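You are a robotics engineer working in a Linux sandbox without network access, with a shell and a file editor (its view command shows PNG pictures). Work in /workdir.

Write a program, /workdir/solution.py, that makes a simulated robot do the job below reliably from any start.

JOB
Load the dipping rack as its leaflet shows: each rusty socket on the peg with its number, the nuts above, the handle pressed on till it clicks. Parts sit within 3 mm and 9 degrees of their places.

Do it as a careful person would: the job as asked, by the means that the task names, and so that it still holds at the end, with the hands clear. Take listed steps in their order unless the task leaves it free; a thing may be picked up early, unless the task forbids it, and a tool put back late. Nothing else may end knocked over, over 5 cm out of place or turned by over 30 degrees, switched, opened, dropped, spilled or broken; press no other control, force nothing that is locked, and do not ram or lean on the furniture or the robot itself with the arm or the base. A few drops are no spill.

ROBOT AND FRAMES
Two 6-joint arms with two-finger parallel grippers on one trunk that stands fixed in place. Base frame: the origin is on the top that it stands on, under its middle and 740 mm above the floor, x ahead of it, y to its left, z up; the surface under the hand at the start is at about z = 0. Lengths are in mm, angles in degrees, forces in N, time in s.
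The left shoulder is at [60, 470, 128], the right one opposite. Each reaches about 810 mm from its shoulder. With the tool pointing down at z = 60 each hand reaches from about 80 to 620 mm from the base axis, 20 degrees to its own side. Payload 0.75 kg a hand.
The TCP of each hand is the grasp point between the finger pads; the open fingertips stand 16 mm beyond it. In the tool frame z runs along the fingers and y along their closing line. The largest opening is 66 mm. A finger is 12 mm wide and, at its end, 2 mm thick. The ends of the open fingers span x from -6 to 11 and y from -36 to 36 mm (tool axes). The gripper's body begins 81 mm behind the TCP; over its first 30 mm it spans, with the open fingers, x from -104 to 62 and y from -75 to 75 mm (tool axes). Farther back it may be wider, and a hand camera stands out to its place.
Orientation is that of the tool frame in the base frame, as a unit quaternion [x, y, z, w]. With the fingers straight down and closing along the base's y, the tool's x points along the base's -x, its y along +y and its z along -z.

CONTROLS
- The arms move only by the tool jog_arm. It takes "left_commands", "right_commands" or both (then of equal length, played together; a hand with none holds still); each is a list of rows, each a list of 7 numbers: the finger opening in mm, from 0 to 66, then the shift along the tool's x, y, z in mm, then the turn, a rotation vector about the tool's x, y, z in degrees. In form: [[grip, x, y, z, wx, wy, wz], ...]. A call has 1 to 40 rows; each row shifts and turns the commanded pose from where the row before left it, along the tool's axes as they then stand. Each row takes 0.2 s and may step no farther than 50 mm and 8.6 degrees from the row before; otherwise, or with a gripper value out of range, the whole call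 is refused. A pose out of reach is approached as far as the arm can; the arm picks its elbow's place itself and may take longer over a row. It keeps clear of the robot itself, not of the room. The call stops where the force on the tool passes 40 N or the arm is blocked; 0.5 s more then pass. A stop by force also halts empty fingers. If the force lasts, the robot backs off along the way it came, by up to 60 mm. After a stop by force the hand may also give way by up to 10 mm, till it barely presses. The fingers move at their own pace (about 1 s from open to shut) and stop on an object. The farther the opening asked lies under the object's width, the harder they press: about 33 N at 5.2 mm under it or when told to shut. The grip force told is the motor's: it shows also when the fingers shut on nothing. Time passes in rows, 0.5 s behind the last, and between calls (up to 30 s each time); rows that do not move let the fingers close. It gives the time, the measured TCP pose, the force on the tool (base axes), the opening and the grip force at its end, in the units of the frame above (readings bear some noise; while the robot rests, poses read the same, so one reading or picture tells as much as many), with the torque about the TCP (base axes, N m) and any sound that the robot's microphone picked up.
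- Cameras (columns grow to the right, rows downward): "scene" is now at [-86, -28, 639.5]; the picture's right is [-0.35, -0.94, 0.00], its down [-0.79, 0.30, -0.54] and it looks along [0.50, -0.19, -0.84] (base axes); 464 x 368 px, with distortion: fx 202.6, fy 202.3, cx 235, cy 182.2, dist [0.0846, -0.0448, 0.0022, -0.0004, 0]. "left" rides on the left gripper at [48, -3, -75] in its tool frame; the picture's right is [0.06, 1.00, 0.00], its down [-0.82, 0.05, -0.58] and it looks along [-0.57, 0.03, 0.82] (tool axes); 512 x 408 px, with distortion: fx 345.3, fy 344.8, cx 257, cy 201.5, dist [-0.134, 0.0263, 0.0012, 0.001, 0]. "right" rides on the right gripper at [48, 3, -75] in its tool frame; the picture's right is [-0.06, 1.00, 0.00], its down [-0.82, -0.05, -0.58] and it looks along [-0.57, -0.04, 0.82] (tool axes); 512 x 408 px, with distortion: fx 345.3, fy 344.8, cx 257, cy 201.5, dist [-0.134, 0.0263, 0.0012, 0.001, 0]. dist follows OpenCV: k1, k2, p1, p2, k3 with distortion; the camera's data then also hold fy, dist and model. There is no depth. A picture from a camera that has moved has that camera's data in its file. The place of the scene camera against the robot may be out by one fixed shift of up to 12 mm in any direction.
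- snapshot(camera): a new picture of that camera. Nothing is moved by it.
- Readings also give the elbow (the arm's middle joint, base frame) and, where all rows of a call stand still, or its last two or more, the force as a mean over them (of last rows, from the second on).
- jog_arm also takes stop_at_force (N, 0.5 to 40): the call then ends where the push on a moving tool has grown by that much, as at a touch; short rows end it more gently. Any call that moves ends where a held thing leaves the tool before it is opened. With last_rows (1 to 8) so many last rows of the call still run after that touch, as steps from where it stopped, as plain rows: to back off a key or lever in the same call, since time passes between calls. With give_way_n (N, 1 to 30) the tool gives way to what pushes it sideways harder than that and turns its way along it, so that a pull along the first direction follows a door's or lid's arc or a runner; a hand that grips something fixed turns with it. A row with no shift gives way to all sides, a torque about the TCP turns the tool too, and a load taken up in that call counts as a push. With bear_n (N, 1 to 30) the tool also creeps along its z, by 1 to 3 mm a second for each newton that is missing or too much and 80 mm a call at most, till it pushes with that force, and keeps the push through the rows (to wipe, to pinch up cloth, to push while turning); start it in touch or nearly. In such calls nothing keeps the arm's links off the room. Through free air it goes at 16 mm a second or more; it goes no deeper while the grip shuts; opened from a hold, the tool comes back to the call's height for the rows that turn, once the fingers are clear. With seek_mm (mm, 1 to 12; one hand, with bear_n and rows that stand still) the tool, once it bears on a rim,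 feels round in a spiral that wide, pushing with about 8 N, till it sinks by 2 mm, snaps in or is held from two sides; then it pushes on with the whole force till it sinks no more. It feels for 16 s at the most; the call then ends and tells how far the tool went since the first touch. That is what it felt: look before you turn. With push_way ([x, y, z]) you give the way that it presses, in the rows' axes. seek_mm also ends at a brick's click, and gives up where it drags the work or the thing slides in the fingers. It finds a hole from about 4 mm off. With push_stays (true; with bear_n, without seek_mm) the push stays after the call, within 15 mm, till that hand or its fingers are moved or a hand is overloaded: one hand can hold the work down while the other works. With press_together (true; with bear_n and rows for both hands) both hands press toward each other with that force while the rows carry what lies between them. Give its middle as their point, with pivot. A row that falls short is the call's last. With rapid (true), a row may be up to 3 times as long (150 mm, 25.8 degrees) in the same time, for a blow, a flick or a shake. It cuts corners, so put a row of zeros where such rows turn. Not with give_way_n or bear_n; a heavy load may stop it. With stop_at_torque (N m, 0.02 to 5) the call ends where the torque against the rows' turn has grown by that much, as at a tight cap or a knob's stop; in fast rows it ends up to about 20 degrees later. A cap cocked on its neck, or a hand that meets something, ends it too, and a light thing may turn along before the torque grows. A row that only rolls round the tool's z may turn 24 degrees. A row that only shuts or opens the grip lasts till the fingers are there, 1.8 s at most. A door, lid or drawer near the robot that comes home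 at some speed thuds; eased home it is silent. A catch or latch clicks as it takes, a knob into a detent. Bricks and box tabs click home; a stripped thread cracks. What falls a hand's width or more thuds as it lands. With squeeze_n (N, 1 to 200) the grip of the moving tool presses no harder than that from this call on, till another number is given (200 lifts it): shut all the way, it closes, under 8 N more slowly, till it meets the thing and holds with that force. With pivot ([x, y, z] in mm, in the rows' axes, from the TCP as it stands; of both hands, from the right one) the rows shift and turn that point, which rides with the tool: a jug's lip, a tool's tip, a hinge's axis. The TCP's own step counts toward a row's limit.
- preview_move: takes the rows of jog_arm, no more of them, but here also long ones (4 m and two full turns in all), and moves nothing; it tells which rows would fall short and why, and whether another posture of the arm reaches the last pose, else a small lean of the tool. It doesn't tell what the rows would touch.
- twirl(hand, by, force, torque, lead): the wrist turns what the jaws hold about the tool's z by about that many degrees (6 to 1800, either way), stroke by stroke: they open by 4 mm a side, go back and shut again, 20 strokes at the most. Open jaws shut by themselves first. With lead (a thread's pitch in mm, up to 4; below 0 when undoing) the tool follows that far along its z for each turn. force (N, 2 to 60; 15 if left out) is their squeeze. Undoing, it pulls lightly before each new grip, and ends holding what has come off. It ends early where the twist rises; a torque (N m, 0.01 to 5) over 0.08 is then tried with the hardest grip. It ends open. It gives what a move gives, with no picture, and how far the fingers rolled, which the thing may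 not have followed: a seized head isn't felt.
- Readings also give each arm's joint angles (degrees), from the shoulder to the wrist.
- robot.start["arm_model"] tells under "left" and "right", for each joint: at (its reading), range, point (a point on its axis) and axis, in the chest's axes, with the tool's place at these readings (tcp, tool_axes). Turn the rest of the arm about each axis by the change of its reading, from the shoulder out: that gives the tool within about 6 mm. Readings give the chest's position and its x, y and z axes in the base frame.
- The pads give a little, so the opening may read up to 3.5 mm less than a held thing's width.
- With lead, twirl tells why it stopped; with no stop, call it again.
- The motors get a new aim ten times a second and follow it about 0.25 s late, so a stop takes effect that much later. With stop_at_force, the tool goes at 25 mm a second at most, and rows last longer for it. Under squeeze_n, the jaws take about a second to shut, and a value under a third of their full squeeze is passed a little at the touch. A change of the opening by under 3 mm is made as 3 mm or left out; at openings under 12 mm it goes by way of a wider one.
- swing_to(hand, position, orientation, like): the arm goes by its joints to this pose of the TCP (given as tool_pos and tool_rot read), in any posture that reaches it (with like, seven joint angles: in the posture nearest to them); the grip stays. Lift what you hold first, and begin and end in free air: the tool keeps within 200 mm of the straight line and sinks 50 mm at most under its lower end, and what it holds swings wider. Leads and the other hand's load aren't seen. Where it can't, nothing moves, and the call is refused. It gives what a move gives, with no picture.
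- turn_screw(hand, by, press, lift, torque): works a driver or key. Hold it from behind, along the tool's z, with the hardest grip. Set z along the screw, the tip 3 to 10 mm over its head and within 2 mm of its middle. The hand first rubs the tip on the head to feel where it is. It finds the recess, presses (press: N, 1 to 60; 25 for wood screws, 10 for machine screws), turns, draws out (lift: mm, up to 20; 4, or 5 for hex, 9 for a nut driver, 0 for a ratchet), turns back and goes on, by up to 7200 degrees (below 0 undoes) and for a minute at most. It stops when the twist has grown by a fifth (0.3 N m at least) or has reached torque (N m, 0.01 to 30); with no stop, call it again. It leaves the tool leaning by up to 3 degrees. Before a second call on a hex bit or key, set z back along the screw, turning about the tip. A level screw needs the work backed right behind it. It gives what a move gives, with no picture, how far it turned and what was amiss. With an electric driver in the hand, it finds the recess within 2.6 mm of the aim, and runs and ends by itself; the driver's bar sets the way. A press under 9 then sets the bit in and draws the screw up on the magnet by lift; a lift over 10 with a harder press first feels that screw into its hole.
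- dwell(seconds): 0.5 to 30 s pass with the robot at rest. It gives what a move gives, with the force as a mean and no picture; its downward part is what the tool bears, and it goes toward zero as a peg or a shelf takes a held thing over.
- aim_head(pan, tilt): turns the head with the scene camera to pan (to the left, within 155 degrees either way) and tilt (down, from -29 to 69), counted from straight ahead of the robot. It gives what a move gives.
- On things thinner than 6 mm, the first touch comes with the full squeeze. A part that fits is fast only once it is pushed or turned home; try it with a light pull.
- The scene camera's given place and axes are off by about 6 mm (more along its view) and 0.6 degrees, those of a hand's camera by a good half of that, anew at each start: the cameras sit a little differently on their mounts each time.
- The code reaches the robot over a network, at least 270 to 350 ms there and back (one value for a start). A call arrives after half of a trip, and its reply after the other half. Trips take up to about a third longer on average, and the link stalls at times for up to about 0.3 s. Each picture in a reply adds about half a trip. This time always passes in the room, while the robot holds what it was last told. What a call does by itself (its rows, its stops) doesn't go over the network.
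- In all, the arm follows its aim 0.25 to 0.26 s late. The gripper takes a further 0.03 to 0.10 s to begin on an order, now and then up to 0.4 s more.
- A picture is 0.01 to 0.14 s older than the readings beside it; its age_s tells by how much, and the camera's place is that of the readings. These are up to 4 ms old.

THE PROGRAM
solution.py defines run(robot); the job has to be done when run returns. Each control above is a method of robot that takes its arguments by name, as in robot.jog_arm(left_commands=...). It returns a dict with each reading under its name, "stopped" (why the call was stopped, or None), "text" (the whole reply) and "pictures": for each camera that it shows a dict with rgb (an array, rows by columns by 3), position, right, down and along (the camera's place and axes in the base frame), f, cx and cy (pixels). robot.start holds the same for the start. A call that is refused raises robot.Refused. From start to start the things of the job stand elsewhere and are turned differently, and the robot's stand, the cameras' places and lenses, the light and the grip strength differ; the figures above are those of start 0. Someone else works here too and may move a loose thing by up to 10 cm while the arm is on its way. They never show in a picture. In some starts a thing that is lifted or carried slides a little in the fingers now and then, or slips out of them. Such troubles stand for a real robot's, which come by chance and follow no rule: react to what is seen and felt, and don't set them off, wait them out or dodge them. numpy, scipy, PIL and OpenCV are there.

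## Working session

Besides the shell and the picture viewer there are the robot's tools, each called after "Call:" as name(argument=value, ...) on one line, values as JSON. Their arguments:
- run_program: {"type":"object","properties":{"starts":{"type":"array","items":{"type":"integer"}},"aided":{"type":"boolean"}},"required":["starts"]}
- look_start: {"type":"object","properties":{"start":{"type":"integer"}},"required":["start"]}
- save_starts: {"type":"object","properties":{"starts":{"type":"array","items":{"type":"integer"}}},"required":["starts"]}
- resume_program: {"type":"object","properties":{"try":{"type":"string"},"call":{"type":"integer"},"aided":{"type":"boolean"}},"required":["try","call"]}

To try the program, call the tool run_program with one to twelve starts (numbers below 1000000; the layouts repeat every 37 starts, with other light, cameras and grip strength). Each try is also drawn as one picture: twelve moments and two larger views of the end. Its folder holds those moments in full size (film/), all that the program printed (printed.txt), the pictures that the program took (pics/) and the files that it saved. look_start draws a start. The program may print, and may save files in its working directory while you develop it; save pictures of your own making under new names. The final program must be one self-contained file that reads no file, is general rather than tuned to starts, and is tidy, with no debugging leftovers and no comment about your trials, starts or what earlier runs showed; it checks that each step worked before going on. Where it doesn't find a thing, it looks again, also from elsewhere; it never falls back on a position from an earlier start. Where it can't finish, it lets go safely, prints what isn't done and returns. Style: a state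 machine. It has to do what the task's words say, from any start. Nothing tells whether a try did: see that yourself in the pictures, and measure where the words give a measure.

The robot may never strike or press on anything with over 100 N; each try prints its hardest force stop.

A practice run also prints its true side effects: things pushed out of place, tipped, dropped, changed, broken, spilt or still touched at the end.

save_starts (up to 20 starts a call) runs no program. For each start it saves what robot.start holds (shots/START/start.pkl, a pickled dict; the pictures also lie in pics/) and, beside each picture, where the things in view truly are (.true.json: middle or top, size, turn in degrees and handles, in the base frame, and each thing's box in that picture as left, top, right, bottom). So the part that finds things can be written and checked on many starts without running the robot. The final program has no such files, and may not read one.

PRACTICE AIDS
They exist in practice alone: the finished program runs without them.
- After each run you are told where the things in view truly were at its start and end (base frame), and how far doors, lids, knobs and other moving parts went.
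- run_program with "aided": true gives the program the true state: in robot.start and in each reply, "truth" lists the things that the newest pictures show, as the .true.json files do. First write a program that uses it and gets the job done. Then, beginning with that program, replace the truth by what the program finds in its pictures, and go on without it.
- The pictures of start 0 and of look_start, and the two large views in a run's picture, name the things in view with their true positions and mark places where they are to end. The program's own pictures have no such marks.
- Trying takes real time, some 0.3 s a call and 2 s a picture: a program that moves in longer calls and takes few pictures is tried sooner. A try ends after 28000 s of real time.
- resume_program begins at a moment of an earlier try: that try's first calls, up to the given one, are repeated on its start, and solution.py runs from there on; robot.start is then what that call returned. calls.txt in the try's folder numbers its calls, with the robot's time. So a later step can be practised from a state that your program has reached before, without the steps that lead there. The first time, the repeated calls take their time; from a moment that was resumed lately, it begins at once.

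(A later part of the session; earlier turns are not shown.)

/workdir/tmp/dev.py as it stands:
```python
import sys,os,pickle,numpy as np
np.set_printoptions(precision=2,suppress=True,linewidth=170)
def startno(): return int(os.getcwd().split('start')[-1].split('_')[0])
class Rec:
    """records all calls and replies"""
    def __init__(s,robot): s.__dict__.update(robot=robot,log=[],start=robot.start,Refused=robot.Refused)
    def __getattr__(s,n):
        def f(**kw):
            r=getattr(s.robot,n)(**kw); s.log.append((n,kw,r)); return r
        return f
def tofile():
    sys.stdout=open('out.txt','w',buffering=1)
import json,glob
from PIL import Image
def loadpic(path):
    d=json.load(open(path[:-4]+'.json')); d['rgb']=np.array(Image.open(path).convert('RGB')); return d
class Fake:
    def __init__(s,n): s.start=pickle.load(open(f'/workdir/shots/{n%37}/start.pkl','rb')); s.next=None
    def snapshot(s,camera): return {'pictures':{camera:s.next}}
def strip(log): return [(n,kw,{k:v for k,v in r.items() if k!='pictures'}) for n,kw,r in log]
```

View /workdir/tmp/m.png

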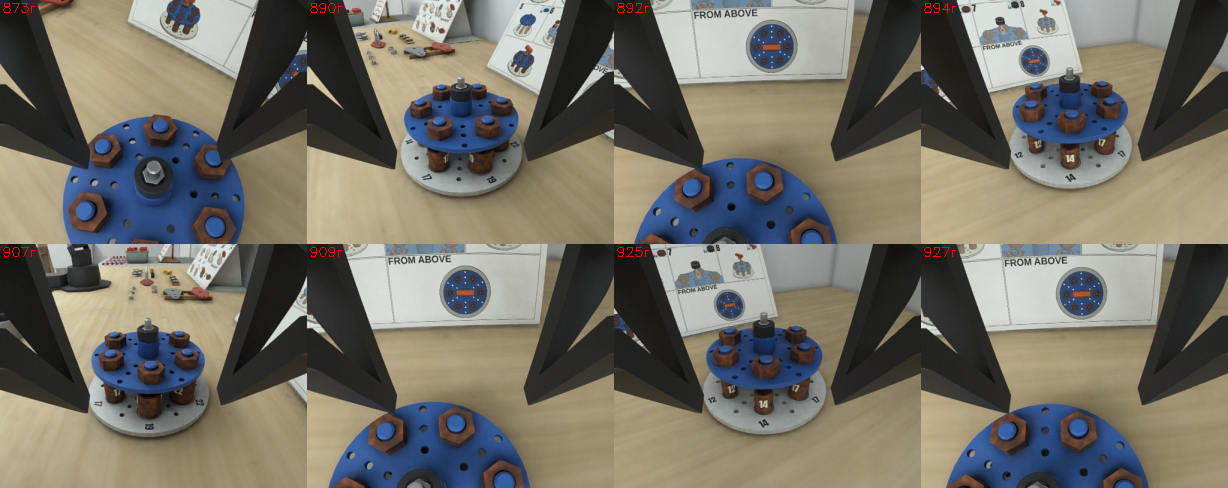

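```bash
cd /workdir; ls; ls tmp src; wc -l src/*; cat tmp/build.sh; cat tmp/trace_.py; cat solution.py
```

```text
pics
runs
shots
solution.py
src
start0
tmp
src:
a_geom.py
b_arm.py
c_view.py
d_plate.py
e_parts.py
f_spot.py
g_rack.py
h_bench.py
i_plan.py
j_job.py

tmp:
__pycache__
bases.pkl
build.sh
cal0.pkl
cal1.pkl
cam.py
dev.py
ed.py
ex.py
fit.py
kin.py
m.png
m2.png
mont.py
pnp0.pkl
pnp1.pkl
pnp2.pkl
rp.py
sends014.pkl
sol.py
sv.py
t1.py
t2.py
t3.py
t4.py
t5.py
t6.py
t7.py
t8.py
tab.py
trace_.py
u1.py
u10.py
u2.py
u3.py
u4.py
u5.py
u6.py
u7.py
u8.py
u9.py
v1.py
v2.py
v3.py
v4.py
views014.pkl
xl.py
  114 src/a_geom.py
  195 src/b_arm.py
  174 src/c_view.py
   57 src/d_plate.py
  109 src/e_parts.py
  181 src/f_spot.py
  137 src/g_rack.py
  105 src/h_bench.py
  210 src/i_plan.py
  395 src/j_job.py
 1677 total
cd /workdir; cat src/[a-z]_*.py > tmp/sol.py
"""dev tracing: wraps sol's functions to log; used by the wrapper and by replay"""
from dev import *
import sol, time, traceback
from sol import *
class Rec2:
    def __init__(s,robot): s.__dict__.update(robot=robot,log=[],start=robot.start,Refused=robot.Refused)
    def __getattr__(s,n):
        def f(**kw):
            try: r=getattr(s.robot,n)(**kw)
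            except s.robot.Refused as e:
                s.log.append((n,kw,str(e))); raise
            c=dict(r)
            if 'pictures' in c: c['pictures']={k:{a:b for a,b in v.items() if a!='rgb'} for k,v in c['pictures'].items()}
            s.log.append((n,kw,c)); return r
        return f
G={'on':True,'stop':None}
def N(): return len(G['robot'].log)+(G['resume'][1] if G.get('resume') else 0)
def P(*a):
    if G['on']: print(f'[{N()}]',*a)
def wrap_(owner,name,after):
    f=getattr(owner,name)
    def g(*a,**k):
        r=f(*a,**k); after(r,*a,**k); return r
    g.__name__=name; setattr(owner,name,g)
def ps(p): return f"{p[0].round(1)} lean {lean(p[1]):.1f} hd {heading(p[1]):.1f}"
STATES='locate calibrate survey choose search inspect plan pick set_down carry insert press release verify align find_rack recover give_up finish'.split()
class Pk(pickle.Pickler):
    def persistent_id(s,o):
        if isinstance(o,Kind): return o.name
        if o is G['robot']: return 'robot'
class Up(pickle.Unpickler):
    def persistent_load(s,n): return G['robot'] if n=='robot' else {k.name:k for k in KINDS}[n]
def dump(job):
    d=G.get('dumpdir')
    if d: os.makedirs(d+'/st',exist_ok=True); Pk(open(f'{d}/st/{N()}.pkl','wb')).dump({k:v for k,v in vars(job).items() if k!='purpose'})
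def load(run,call):
    job=Job.__new__(Job); job.purpose=None
    vars(job).update(Up(open(glob.glob(f'/workdir/runs/{run}*')[0]+f'/st/{call}.pkl','rb')).load())
    if G.get('fix'): G['fix'](job)
    return job
def resumed(run,call):
    job=load(run,call); job.locate=getattr(job,G.get('first','choose')); job.run()
def install():
    for s in STATES:
        if not hasattr(Job,s): continue
        def mk(s,f):
            def g(job):
                G['job']=job
                if s=='choose' and not job.holding: dump(job)
                if s not in('choose',): P('==',s,job.part.kind.name if job.part else '', 't',job.right.reply['clock'],'cpu %.0f'%time.process_time())
                r=f(job)
                if s=='calibrate': P('  rack',ps(job.rack.pose),job.rack.numbers(),len(job.rack.sightings),[a.calibration[6:].round(1) for a in job.arms])
                if s=='survey': P('  parts',len(job.bench.parts),sorted(p.kind.name for p in job.bench.parts))
                if s=='insert': P('  ->',r.__name__,job.right.miss(job.tool_over_seat(0))[:3].round(1),job.misses[-1:])
                if s=='inspect': P('  at',ps(job.part.pose))
                if s=='plan':
                    t=job.grasp.tool(job.part.pose); P('  ',job.purpose.__name__,job.grasp.arm.side,'facing %.0f tilt %.0f lean %.0f'%(facing(t[1]),tilt(t[1]),job.grasp.lean))
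                if G['stop'] and G['stop'](job,s): return None
                return r
            g.__name__=s; return g
        setattr(Job,s,mk(s,getattr(Job,s)))
    wrap_(sol,'fit_held',lambda r,v,k,h:P('  held m %.2f'%r.match,'d',(apply(r.pose,k.middle)-apply(h,k.middle)).round(1),'turn',turn_vector(r.pose[1]@h[1].T).round(1)))
    wrap_(Rack,'measure',lambda r,s,v,g,*x:P('  rack m %.2f s %.2f'%(r.match,r.seen),'d',(r.pose[0]-s.pose[0]).round(1),'%.1f'%wrap(heading(r.pose[1])-heading(s.pose[1]))))
    wrap_(Arm,'creep',lambda r,a,g,*x:(not r or G.get('v')) and P('  creep',r,'miss',a.miss(g)[:3].round(1),'F %.1f/%.1f'%(a.force[2],a.drag)))
    wrap_(Arm,'centre',lambda r,a,g,*x:P('  centre miss',a.miss(g).round(1)))
    wrap_(Arm,'push',lambda r,a,*x:P('  push z %.1f'%(a.tool()[0][2]),a.tool()[0][:2],a.force))
    wrap_(Rack,'gauge_twist',lambda r,s,v:P('  twist',r,'%.1f'%s.twist))
    wrap_(Planner,'play',lambda r,*a:P('  play',r))
    wrap_(Arm,'fingers',lambda r,a,o:o==0 and P('  gap',a.gap))
    f=sol.fit_edges
    def fe(views,shape,shade,pose,spread,*a):
        r=f(views,shape,shade,pose,spread,*a)
        if sys._getframe(1).f_code.co_name=='shows_seated':
            d=compose(invert(pose),r.pose); P('  seated m %.2f s %.2f'%(r.match,r.seen),ps(d))
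        return r
    sol.fit_edges=fe
    def snd(r,a,aims):
        if a.reply.get('heard'): P('  HEARD',a.reply['heard'])
    wrap_(Arm,'send',snd)
def traced(robot,stop=None,resume=None,fix=None):
    G['resume']=resume; G['dumpdir']='.'; G['fix']=fix; json.dump(resume,open('resume.json','w')); tofile(); G['robot']=r=Rec2(robot); G['stop']=stop; install()
    try: resumed(*resume) if resume else sol.run(r)
    except Exception: traceback.print_exc(file=sys.stdout)
    finally:
        st=dict(robot.start); pickle.dump((st,r.log),open('log.pkl','wb'))
        open('code.py','w').write(open(sol.__file__).read())
import sys; sys.path.insert(0,'/workdir/tmp')
from trace_ import *
def fix(job):
    job.misses=[]; job.slots=leaflet(job.rack.numbers()); job.alignments=0; job.rack.twist=0
    for a in job.arms: a.drag=0; a.clicked=False
    col=job.rack.load.pop(); ch=job.choose
    def choose():
        if job.slot.kind is COLLAR: job.rack.load.append(col)
        del job.choose; return ch
    job.choose=choose
def run(robot):
    G['v']=1; G['first']='align'
    ph=Job.push_home; Job.push_home=lambda j,l: None if j.holding else ph(j,l)
    traced(robot,resume=('014',871),fix=fix,stop=lambda job,s:job.setbacks>2)
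```

```bash
cd /workdir; cat src/a_* src/b_*
```

```text
"""Loads the dipping rack: tube, sockets, deck, nuts, collar and handle, in the leaflet's order.

Both arms are first calibrated on the rack's hole pattern. Every part is then measured with a hand
camera, brought near the right arm if need be, measured again in the grip and felt onto its place.
Lengths are in mm and angles in degrees; a pose is a pair (position, rotation matrix).
"""
from copy import copy
from dataclasses import dataclass
from functools import lru_cache
from itertools import islice, product

import cv2
import numpy as np
from scipy.optimize import linear_sum_assignment
from scipy.spatial.transform import Rotation

UP = np.array([0.0, 0.0, 1.0])


# ---------------------------------------------------------------- geometry

def turn(vector):
    return cv2.Rodrigues(np.radians(np.asarray(vector, float)))[0]


def turn_vector(R):
    return Rotation.from_matrix(R).as_rotvec(degrees=True)


def rx(angle):
    return turn([angle, 0, 0])


def ry(angle):
    return turn([0, angle, 0])


def rz(angle):
    return turn([0, 0, angle])


def norm(v):
    return np.linalg.norm(v, axis=-1)


def wrap(angle, period=360.0):
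    return (angle + period / 2) % period - period / 2


def bearing(v):
    return np.degrees(np.arctan2(v[..., 1], v[..., 0]))


def polar(radius, angle, z=0.0):
    a = np.radians(angle)
    return np.stack(np.broadcast_arrays(radius * np.cos(a), radius * np.sin(a), z), -1)


def compose(a, b):
    return a[0] + a[1] @ b[0], a[1] @ b[1]


def invert(a):
    return -a[1].T @ a[0], a[1].T


def apply(pose, points):
    return np.asarray(points, float) @ pose[1].T + pose[0]


def nudged(pose, step):
    """The pose shifted and turned along its own axes."""
    return compose(pose, (step[:3], turn(step[3:])))


def raised(pose, height):
    return pose[0] + UP * height, pose[1]


def lean(R):
    """Angle between a frame's z axis and the vertical."""
    return np.degrees(np.arccos(np.clip(R[2, 2], -1, 1)))


def heading(R):
    """Turn of a nearly upright frame about the vertical."""
    return np.degrees(np.arctan2(R[1, 0] - R[0, 1], R[0, 0] + R[1, 1]))


def hand_turn(yaw, pitch=0.0, roll=0.0):
    """Fingers down, the camera facing towards yaw; pitch swings the fingers that way."""
    return rz(yaw) @ ry(-pitch) @ rx(roll) @ ry(180)


def jacobian(function, x, step=1e-3):
    value = function(x)
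    return value, np.stack([(function(x + e * step) - value) / step for e in np.eye(len(x))], 1)


def minimise(residuals, x, rounds):
    for _ in range(rounds):
        value, J = jacobian(residuals, x)
        x = x - np.linalg.lstsq(J, value, rcond=None)[0]
    return x


class Trouble(Exception):
    """A step did not work."""


class Stopped(Trouble):
    """An arm did not get through its move."""


# ---------------------------------------------------------------- arms

UPPER_ARM, FOREARM, HAND = np.array([60.0, 0.0, 300.0]), 300.0, 199.7
FINGERTIP = 16.0
OPEN = 66.0
WRIST_SAG = 3.9e-3
ELBOW_LIMIT_Y = 552.0
ASTRAY = 7.0
STUCK = np.array([0.05, 0.12, 0.12, 0.3, 0.1, 0.4])
TOUCH = 4.5


class Arm:
    """One arm. Joint vectors are motor readings; poses are true ones, through the calibration."""

    def __init__(self, robot, side):
        self.robot, self.side = robot, side
        self.sign = 1.0 if side == "left" else -1.0
        start = robot.start
        self.shoulder = np.add(start["arm_model"][side]["point"][1], start["chest position"])
        self.calibration = np.zeros(12)
        self.clicked = False
        self.read(start)
        self.mount = compose(invert(self.forward(self.q)), told_pose(start["pictures"][side]))
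        self.aim = self.q.copy()
        self.grip = OPEN
        self.lag = {1: np.zeros(6), -1: np.zeros(6)}
        self.drag = 0.0
        self.tint = None

    def chain(self, q):
        """The tool's pose, and the axes of the forearm's roll and the wrist's pitch."""
        upper = rz(-self.sign * q[0]) @ ry(q[1])
        fore = upper @ ry(q[2])
        wrist = fore @ rz(-self.sign * q[3]) @ ry(q[4])
        p = self.shoulder + upper @ UPPER_ARM + fore[:, 2] * FOREARM + wrist[:, 2] * HAND
        return (p, wrist @ rz(-self.sign * q[5])), -self.sign * fore[:, 2], wrist[:, 1]

    def forward(self, q):
        return self.chain(q)[0]

    def inverse(self, pose):
        p, R = pose
        w = p - R[:, 2] * HAND - self.shoulder
        upper, kink = norm(UPPER_ARM), np.degrees(np.arctan2(UPPER_ARM[0], UPPER_ARM[2]))
        bend = np.arccos(np.clip((w @ w - upper ** 2 - FOREARM ** 2) / (2 * upper * FOREARM), -1, 1))
        lift = (np.arctan2(norm(w[:2]), w[2])
                - np.arctan2(FOREARM * np.sin(bend), upper + FOREARM * np.cos(bend)))
        M = (rz(bearing(w)) @ ry(np.degrees(lift + bend))).T @ R
        return np.array([-self.sign * bearing(w), np.degrees(lift) - kink, np.degrees(bend) + kink,
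                         -self.sign * bearing(M[:, 2]), lean(M),
                         -self.sign * np.degrees(np.arctan2(M[2, 1], -M[2, 0]))])

    def error(self, q, calibration):
        """How far the joints truly stand from their readings: offsets and the sag of the wrist."""
        (_, R), roll_axis, pitch_axis = self.chain(q)
        centre = 95 * R[:, 2] - 10 * R[:, 0]
        moment = WRIST_SAG * np.array([-centre[1], centre[0], 0.0])
        return calibration[6:] + [0, 0, 0, roll_axis @ moment, pitch_axis @ moment, 0]

    def tool(self, q=None):
        q = self.q if q is None else q
        return self.forward(q + self.error(q, self.calibration))

    def camera(self, q, calibration):
        tool = self.forward(q + self.error(q, calibration))
        return compose(tool, (self.mount[0] + calibration[:3], turn(calibration[3:6]) @ self.mount[1]))

    def joints(self, pose):
        q = self.inverse(pose)
        q = q - self.error(q, self.calibration)
        q[5] = wrap(q[5])
        return q

    def margin(self, pose):
        """Degrees by which a pose stays within the joints' ranges and the elbow off the side wall."""
        q = self.joints(pose)
        elbow = abs(self.shoulder[1]) - UPPER_ARM[2] * np.sin(np.radians(q[1])) * np.sin(np.radians(q[0]))
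        return min(67 - q[1], q[2] - 26, 160 - q[2], 110 - abs(q[3]), q[4] - 12, 123 - q[4],
                   171 - abs(q[5]), (ELBOW_LIMIT_Y - elbow) / 5)

    def aimed(self, target, R, distance):
        """The tool's pose, turned by R, that has the camera look at the target from a distance."""
        return target - R @ (self.mount[0] + distance * self.mount[1][:, 2]), R

    def read(self, reply):
        side = self.side
        self.reply = reply
        self.q = self.inverse((np.array(reply[side + "_tool_pos"], float),
                               Rotation.from_quat(reply[side + "_tool_rot"]).as_matrix()))
        self.gap = reply[side + "_finger_gap"]
        self.force = np.array(reply[side + "_wrist_force"], float)
        self.clicked |= any(sound in str(reply.get("heard")) for sound in ("snap", "click"))

    def look(self):
        picture = self.robot.snapshot(camera=self.side)["pictures"][self.side]
        q = self.inverse(compose(told_pose(picture), invert(self.mount)))
        view = View(picture, self.camera(q, self.calibration))
        view.q, view.tool = q, self.tool(q)
        view.hide_fingers(self.gap)
        return view

    def send(self, aims):
        """Commands the joint vectors one after another; raises Stopped if the arm does not get through."""
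        for first in range(0, len(aims), 40):
            batch = aims[first:first + 40]
            poses = [self.forward(q) for q in [self.aim, *batch]]
            steps = [compose(invert(a), b) for a, b in zip(poses, poses[1:])]
            rows = [[float(v) for v in (self.grip, *p, *turn_vector(R))] for p, R in steps]
            self.read(self.robot.jog_arm(**{self.side + "_commands": rows}))
            self.aim = np.array(batch[-1])
            if self.reply["stopped"] or abs(self.aim - self.q).max() > ASTRAY:
                self.aim = self.q.copy()
                raise Stopped(f"the {self.side} arm stopped: {self.reply['stopped'] or 'it fell short'}")

    def between(self, a, b, step):
        """Joint vectors from a to b, each within one row's reach of the one before."""
        count = int(abs(b - a).max() / 7.5) + 1
        while True:
            way = [a + (b - a) * t for t in np.linspace(0, 1, count + 1)]
            poses = [self.forward(q) for q in way]
            excess = max(max(norm(m[0] - n[0]) / step, norm(turn_vector(m[1].T @ n[1])) / 8)
                         for m, n in zip(poses, poses[1:]))
            if excess <= 1:
                return way[1:]
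            count = max(count + 1, int(count * excess))

    def through(self, targets, step=30.0):
        """Moves through joint vectors in free air, leading each joint by the lag it last showed."""
        aims, lead, last, sense = [self.aim], self.aim - self.q, self.q, np.zeros(6)
        for q in targets:
            moves = abs(q - last) > 0.03
            sense = np.where(moves, np.sign(q - last), sense)
            last = np.where(moves, q, last)
            lead = np.select([sense > 0, sense < 0], [self.lag[1], self.lag[-1]], lead)
            aims += self.between(aims[-1], q + lead, step)
        self.send(aims[1:])
        for way in (1, -1):
            self.lag[way] = np.where(sense == way, np.clip(self.aim - self.q, -3, 3), self.lag[way])

    def line(self, goal):
        """A straight move in free air that begins and ends gently."""
        p, R = self.tool()
        swing = turn_vector(R.T @ goal[1])
        count = int(max(np.sqrt(norm(goal[0] - p)), norm(swing) / 4)) + 1
        shares = (1 - np.cos(np.linspace(0, np.pi, count + 1)[1:])) / 2
        self.through([self.joints((p + (goal[0] - p) * t, R @ turn(swing * t))) for t in shares])
        if p[2] - goal[0][2] > 8:
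            self.drag = self.force[2]

    def miss(self, goal, q=None):
        p, R = self.tool(q)
        return np.r_[p - goal[0], turn_vector(R @ goal[1].T)]

    def step_to(self, goal):
        """A short, exact move; joints that would barely move stay stuck and the others make up for them."""
        q = self.joints(goal)
        free = abs(q - self.q) >= STUCK
        q = np.where(free, q, self.q)
        off, J = jacobian(lambda v: self.miss(goal, v) * [3, 3, 1, 1.5, 1.5, 1], q)
        q[free] -= np.linalg.lstsq(J[:, free], off, rcond=None)[0]
        self.through([q], 6)

    def creep(self, goal, step, way=UP):
        """Closes in on the goal along a line in short steps; tells whether it got there without bearing on anything."""
        lag, left = dict(self.lag), self.miss(goal)[:3] @ way
        for _ in range(int(left / step) + 6):
            if left < 1:
                return True
            stride = left / max(1, np.ceil(left / step - 0.3))
            self.step_to((goal[0] + way * (left - stride), goal[1]))
            before, left = left, self.miss(goal)[:3] @ way
            if self.force[2] - self.drag > TOUCH * (1 if before - left < 0.7 * stride else 2):
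                break
        self.lag = lag
        return False

    def centre(self, goal, within):
        """Corrects the hand's place sideways, without rising."""
        for _ in range(3):
            miss = self.miss(goal)
            if norm(miss[:2]) > within:
                self.step_to(raised(goal, np.clip(miss[2], -1.5, 0)))

    def push(self, shift):
        """Shifts the command without minding the lag, as is needed in contact."""
        p, R = self.forward(self.aim)
        count = int(norm(shift) / 4) + 1
        self.send([self.inverse((p + shift * (i + 1) / count, R)) for i in range(count)])

    def fingers(self, opening):
        self.grip = float(np.clip(opening, 0, OPEN))
        self.send([self.aim] * 2)
```

```bash
cd /workdir; cat src/j_*
```

```text
# ---------------------------------------------------------------- the job

CALIBRATION_LOOKS = {
    "right": [(50, -15, 0, 260), (0, 0, 8, 300), (-50, -15, -8, 240), (-95, -5, 0, 300), (20, -10, -10, 250),
              (80, 5, 10, 330), (130, -15, -8, 240), (200, -15, 0, 250), (100, -10, 0, 240)],
    "left": [(-65, 5, 0, 290), (-100, 10, 8, 300), (-130, 10, 10, 330), (-65, 20, -8, 380), (-30, 10, -10, 330),
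             (-65, -5, 0, 330)]}
HEAD_AIMS = [(-20, 57), (-35, 50), (-5, 50), (-20, 65)]
NUDGES = np.concatenate([polar(radius, np.arange(0, 360, 30.0)) for radius in (0, 0.6, 1.2, 1.8, 2.4)])
MOST_MISSES = 7
HARDEST_PRESS = 33.0
NUT_PLAY = 0.8
MOST_SETBACKS = 10


class Job:
    """The state machine: each state is a method that does one step, checks it and returns the next state."""

    def __init__(self, robot):
        self.robot = robot
        self.arms = self.right, self.left = Arm(robot, "right"), Arm(robot, "left")
        self.rack = self.bench = self.slots = None
        self.part = self.grasp = self.seat = self.purpose = None
        self.holding = False
        self.misses = []
        self.out = set(self.arms)
        self.setbacks = self.alignments = 0

    def run(self):
        state = self.locate
        while state:
            try:
                state = state()
            except (Trouble, self.robot.Refused) as trouble:
                print("Setback:", trouble)
                self.setbacks += 1
                state = self.recover if self.setbacks < MOST_SETBACKS else self.give_up

    @property
    def slot(self):
        return self.slots[len(self.rack.load)]

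    # ---- moves and looks that several states share

    def move(self, arm, goal):
        body = hand_points(round(arm.gap))
        if self.holding and self.grasp.arm is arm:
            body = np.r_[body, apply(self.grasp.hold, self.part.kind.points[::3])]
        arm.through(route(arm, goal, body, self.bench.obstacles()), 45)

    def park(self, arm):
        if arm in self.out:
            self.move(arm, (np.array([300, 380 * arm.sign, 220]), hand_turn(-20 * arm.sign)))
            self.out.remove(arm)

    def travel(self, arm, goal):
        self.park(self.left if arm is self.right else self.right)
        self.out.add(arm)
        self.move(arm, goal)

    def look_at(self, target, arms, distance, pitch, yaw=None):
        """Has the first of the arms that can do so take a picture of a place; returns the arm and the view."""
        room = self.bench.obstacles()
        for arm in arms:
            wish = bearing(target - arm.shoulder) if yaw is None else yaw
            ways = [(t, p) for t in range(-180, 180, 30) for p in (0, 10, -10, 20)]
            for twist, tip in sorted(ways, key=lambda way: abs(way[0]) + 4 * abs(way[1])):
                pose = arm.aimed(target, hand_turn(wish + twist, pitch + tip), distance)
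                if arm.margin(pose) > 3 and room(apply(pose, hand_points(OPEN))).min() > 20:
                    self.travel(arm, pose)
                    return arm, arm.look()
        return None, None

    def scan(self, places, wanted=None):
        """Looks down on one place after another, till a part of the wanted kind shows."""
        for place in places:
            arms = sorted(self.arms, key=lambda arm: norm(place - arm.shoulder))
            arm, view = self.look_at(place, arms[:1], 290, -28, 0)
            if view and any(part.kind is wanted for part in self.bench.note(view, arm.tint)):
                return True
        return False

    def check_hold(self):
        """Measures how the part lies in the grip; returns the picture, with the hand and the part masked."""
        arm, kind = self.grasp.arm, self.part.kind
        if arm.gap < self.grasp.width - 5:
            raise Trouble(f"the {kind.name} is not in the grip")
        view = arm.look()
        fit = fit_held(view, kind, self.grasp.hold)
        if fit.match < HELD_MATCH:
            raise Trouble(f"the {kind.name} does not show clearly in the grip")
        self.grasp.hold = turned_like(kind, fit.pose, self.grasp.hold)
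        self.part.pose = compose(view.tool, self.grasp.hold)
        view.hide_fingers(arm.gap)
        view.hide(self.part.pieces())
        return view

    def tool_over_seat(self, height):
        return self.grasp.tool(raised(compose(self.rack.pose, self.seat), height))

    def take(self, play):
        """Goes down from just above the part and closes the fingers on it."""
        part, grasp, arm = self.part, self.grasp, self.grasp.arm
        tool = grasp.tool(part.pose)
        back = backed_off(tool)[0] - tool[0]
        arm.fingers(grasp.gap(play))
        arm.line((tool[0] + 0.6 * back, tool[1]))
        if arm.creep((tool[0] + 0.12 * back, tool[1]), 10, back / norm(back)) and arm.creep(tool, 4, back / norm(back)):
            arm.centre(tool, 1.3)
        if norm(arm.miss(tool)[:3]) > 4:
            raise Trouble(f"the hand did not get down to the {part.kind.name}")
        arm.fingers(0)
        if not -4 < arm.gap - grasp.width < 2:
            raise Trouble(f"the fingers did not close on the {part.kind.name}")
        hold = compose(invert(arm.tool()), part.pose)
        grasp.hold = (hold[0] - [0, apply(hold, part.kind.middle)[1], 0], hold[1])

    def push_home(self, lowest):
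        """Presses down harder and harder, till the handle clicks or the hand is at its lowest height."""
        arm = self.right
        for _ in range(25):
            if not arm.clicked and arm.force[2] < HARDEST_PRESS and arm.tool()[0][2] > lowest:
                arm.push(-2 * UP)

    def let_go(self, play, away):
        arm = self.grasp.arm
        arm.fingers(self.grasp.gap(play))
        self.holding = False
        arm.line(away)
        arm.fingers(OPEN)

    # ---- states

    def locate(self):
        """Finds the base in the scene picture."""
        picture = self.robot.start["pictures"]["scene"]
        if self.setbacks:
            for arm in self.arms:
                self.park(arm)
            pan, tilt = HEAD_AIMS[self.setbacks % len(HEAD_AIMS)]
            self.robot.aim_head(pan=pan, tilt=tilt)
            picture = self.robot.snapshot(camera="scene")["pictures"]["scene"]
        self.rack = Rack(self.arms, find_base(picture))
        self.bench = Bench(self.rack)
        return self.calibrate

    def calibrate(self):
        """Shows the base to each hand camera from many sides."""
        for arm in self.arms:
            arm.calibration = np.zeros(12)
        for arm in self.arms:
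            tints = []
            for yaw, pitch, roll, distance in CALIBRATION_LOOKS[arm.side]:
                poses = (arm.aimed(self.rack.pose[0], hand_turn(yaw, pitch + more / 8, roll), distance + more)
                         for more in range(0, 100, 15))
                pose = next((pose for pose in poses if arm.margin(pose) > 0), None)
                if pose:
                    self.travel(arm, pose)
                    view = arm.look()
                    if self.rack.sight(arm, view):
                        view.pose = arm.camera(view.q, arm.calibration)
                        tints.append(table_tint(view, self.rack.pose[0]))
            if len(tints) < len(CALIBRATION_LOOKS[arm.side]) * 0.6:
                raise Trouble(f"the {arm.side} camera did not see the base often enough")
            arm.tint = np.median(tints, 0)
        if self.rack.calibrate() > 0.15:
            raise Trouble("the pictures of the base do not agree")
        self.slots = leaflet(self.rack.numbers())
        return self.survey

    def survey(self):
        """Looks over the whole table."""
        self.scan(sweep(0))
        return self.choose

    def choose(self):
        """Takes up the next place on the leaflet and picks a part for it."""
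        if len(self.rack.load) == len(self.slots):
            return self.press
        parts = [part for part in self.bench.parts if part.kind is self.slot.kind]
        if not parts:
            return self.search
        self.part = min(parts, key=lambda part: norm(part.middle() - self.rack.pose[0]))
        return self.inspect

    def search(self):
        """Looks for a missing part, first round where it last was."""
        kind = self.slot.kind
        places = sweep(self.setbacks + 1)
        if self.part and self.part.kind is kind:
            last = self.part.middle() * [1, 1, 0]
            places = [last, *(last + polar(90, np.arange(45, 360, 90.0))), *places]
        if not self.scan(places, kind):
            raise Trouble(f"the {kind.name} is not to be seen")
        return self.choose

    def inspect(self):
        """Takes a close look at the part and at its label."""
        part, kind = self.part, self.part.kind
        distance = 250 if kind is DECK else 200
        yaw = bearing(part.pose[0] - self.right.shoulder) + 60 * wrap(self.setbacks, 3) if self.setbacks else None
        arms = sorted(self.arms, key=lambda arm: norm(part.pose[0] - arm.shoulder) > 600)
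        arm, view = self.look_at(part.middle(), arms, distance, 0, yaw)
        if not view or part not in self.bench.note(view, arm.tint) or part.kind is not kind:
            self.bench.parts = [p for p in self.bench.parts if p is not part or p.kind is not kind]
            raise Trouble(f"the {kind.name} is not where it was")
        if lean(part.pose[1]) < 45:
            part.pose = by_label(view, kind, part.pose)
        return self.plan

    def plan(self):
        """Chooses a grasp: for the rack if possible, else for standing the part up or bringing it nearer."""
        planner, pose, slot = Planner(self.bench, self.part), self.part.pose, self.slot
        self.grasp, self.purpose = planner.direct(self.right, pose, slot), self.carry
        if not self.grasp:
            self.purpose = self.set_down
            if lean(pose[1]) > 45:
                self.grasp = planner.righting(self.right, pose, self.right)
            self.grasp = self.grasp or planner.relay(self.arms, pose, self.right, slot)
        if not self.grasp:
            raise Trouble(f"the {self.part.kind.name} cannot be taken where it is")
        return self.pick

    def pick(self):
        """Looks once more from just above, takes the part and lifts it."""
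        part, grasp, arm = self.part, self.grasp, self.grasp.arm
        planned = part.middle()
        self.travel(arm, backed_off(grasp.tool(part.pose)))
        if part not in self.bench.note(arm.look(), arm.tint) or norm(part.middle() - planned) > 8:
            raise Trouble(f"the {part.kind.name} is not where it was")
        self.take(PLAY)
        self.bench.parts.remove(part)
        self.holding, self.misses = True, []
        arm.line(raised(arm.tool(), LIFT))
        self.check_hold()
        return self.purpose

    def set_down(self):
        """Puts the held part on a free spot of the table from which the right arm can go on."""
        part, grasp, arm = self.part, self.grasp, self.grasp.arm
        planner, near = Planner(self.bench, part), arm.tool()[0]
        pose = planner.handy_rest(grasp, near, self.right, self.slot) or next(planner.rests(grasp, near, arm), None)
        if pose is None:
            raise Trouble(f"there is no room to put the {part.kind.name} down")
        self.travel(arm, raised(grasp.tool(pose), LIFT))
        self.check_hold()
        tool = grasp.tool(pose)
        arm.line(raised(tool, 18))
        if arm.creep(raised(tool, 4), 7):
            arm.creep(raised(tool, -2), 2.5)
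        if arm.miss(tool)[2] > 4:
            raise Trouble(f"the {part.kind.name} did not get down to the table")
        part.pose, part.distance = rested(part.kind, pose[1], apply(pose, part.kind.middle)), np.inf
        self.bench.parts.append(part)
        self.let_go(PLAY, backed_off(arm.tool()))
        return self.inspect

    def carry(self):
        """Brings the held part over its place, and measures it and the rack there."""
        arm, slot = self.right, self.slot
        for _ in range(4):
            cost, self.seat = Planner(self.bench, self.part).seat(self.grasp, slot)
            if cost == np.inf:
                raise Trouble(f"the {slot.kind.name} lies too far askew in the grip")
            goal = self.tool_over_seat(slot.free + 13)
            if norm(arm.miss(goal)[:2]) > 8 or norm(arm.miss(goal)[3:]) > 12:
                self.travel(arm, raised(goal, 14))
            arm.line(goal)
            if not self.rack.follow(self.check_hold()) and slot.kind is not DECK:
                raise Trouble("the rack is not where it was")
            if norm(arm.miss(self.tool_over_seat(0))[:2]) < 5:
                return self.insert
        raise Trouble(f"the {slot.kind.name} does not come to rest over its place")

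    def insert(self):
        """Feels the part down on to its seat; where it is held up, lifts it for another try."""
        arm, slot = self.right, self.slot
        arm.clicked = False
        p, R = self.tool_over_seat(0)
        seat = (p + likeliest_nudge(self.misses), R)
        if arm.creep(raised(seat, slot.rim + 3), 5):
            arm.centre(raised(seat, slot.rim + 3), 0.6)
            all(arm.creep(raised(seat, height), step) for height, step in ((slot.rim - 5, 2.5), (4, 6), (-1.5, 2.5)))
        miss = arm.miss((p, R))[:3]
        if slot.kind is HANDLE and miss[2] < slot.rim - 7:
            self.push_home(p[2] - 2.5)
            return self.release
        if miss[2] < 2.5:
            return self.release
        self.misses.append(miss * [1, 1, 0])
        arm.line(raised(arm.tool(), slot.free + 13 - miss[2]))
        if len(self.misses) >= MOST_MISSES:
            raise Trouble(f"the {slot.kind.name} does not go on")
        return self.carry

    def release(self):
        """Lets go of the part on the rack and rises clear of it."""
        arm, tool = self.right, self.right.tool()
        top = BASE_TOP + max(POST_TOP, self.seat[0][2] + self.part.kind.height)
        self.let_go(Planner(self.bench, self.part).play(self.grasp, tool), raised(tool, top + 12 + FINGERTIP - tool[0][2]))
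        return self.verify

    def verify(self):
        """Checks in a picture that the part sits in its place."""
        view, placed = self.right.look(), Part(self.slot.kind, self.seat)
        self.rack.load.append(placed)
        if not (self.rack.follow(view) and self.rack.shows_seated(view, placed)):
            print("NOT SEATED?")
        self.part, self.setbacks = None, 0
        return self.align if placed.kind is NUT and self.slot.kind is COLLAR else self.choose

    def align(self):
        """Turns the deck back by its last nut where its play on the post has let it wander."""
        arm, rack = self.right, self.rack
        for yaw in heading(rack.pose[1]) + np.array([30, 90, -30, 150]):
            view = self.look_at(rack.pose[0] + UP * 25, [arm], 260, 20, yaw)[1]
            if view and rack.follow(view) and rack.gauge_twist(view):
                break
        if abs(rack.twist) < 2 or self.alignments >= 3:
            return self.choose
        self.alignments += 1
        self.seat = rack.load.pop().pose
        self.part = Part(NUT, compose(rack.pose, self.seat))
        planner = Planner(self.bench, self.part)
        self.grasp = planner.direct(arm, self.part.pose, self.slot)
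        if self.grasp:
            self.travel(arm, backed_off(self.tool_over_seat(0)))
            self.take(planner.play(self.grasp, self.tool_over_seat(0)))
            rack.pose = (rack.pose[0], rack.pose[1] @ rz(-rack.twist - np.sign(rack.twist) * NUT_PLAY))
            arm.line(self.tool_over_seat(0))
            arm.centre(self.tool_over_seat(0), 0.6)
        return self.release if self.grasp else self.verify

    def press(self):
        """Where the handle has not clicked in the grip, presses on its bar with shut fingers."""
        arm = self.right
        if arm.clicked:
            return self.finish
        top = compose(self.rack.pose, raised(self.rack.load[-1].pose, HANDLE.height))
        R = hand_turn(facing(arm.tool()[1]))
        tool = (top[0] - R @ [PAD[0], 0, FINGERTIP], R)
        arm.line(raised(tool, 22))
        arm.fingers(0)
        arm.line(raised(tool, 10))
        arm.centre(raised(tool, 7), 0.8)
        arm.creep(tool, 3)
        self.push_home(tool[0][2] - 5)
        arm.line(raised(tool, 22))
        arm.fingers(OPEN)
        if not arm.clicked:
            raise Trouble("the handle did not click")
        return self.finish

    def recover(self):
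        """Gets the hand clear after a setback, and takes the job up again."""
        if self.slots is None:
            return self.locate
        for arm in self.out:
            if self.holding and arm is self.grasp.arm and arm.gap > 8:
                arm.line(raised(arm.tool(), 30))
                return self.set_down
            self.holding = False
            if arm.grip < OPEN:
                arm.fingers(max(arm.grip, arm.gap + SEAT_PLAY))
                arm.line(raised(arm.tool(), LIFT))
                arm.fingers(OPEN)
        return self.choose

    def give_up(self):
        left = [slot.kind.name for slot in self.slots[len(self.rack.load):]] if self.slots else ["all parts"]
        print("Not done:", ", ".join(left) or "the handle's click")

    def finish(self):
        for arm in self.arms:
            self.park(arm)
        print("The rack is loaded.")


def likeliest_nudge(misses):
    """The offset from the measured place that is most likely to fit, given those that did not."""
    odds = np.exp(-0.5 * (norm(NUDGES) / 0.9) ** 2)
    for miss in misses:
        odds = odds * (1 - 0.85 * np.exp(-0.5 * (norm(NUDGES - miss) / 0.8) ** 2))
    return NUDGES[odds.argmax()]


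def sweep(number):
    """Places to look at that cover the table in front of the robot; each number gives other ones."""
    shift = polar(45, 115.0 * number) if number else np.zeros(3)
    rows = np.arange(320.0, -560, -120)
    return [np.array([x, y, 0]) + shift for i, y in enumerate(rows) for x in (170, 420)[::(-1) ** i]]


def run(robot):
    Job(robot).run()
```

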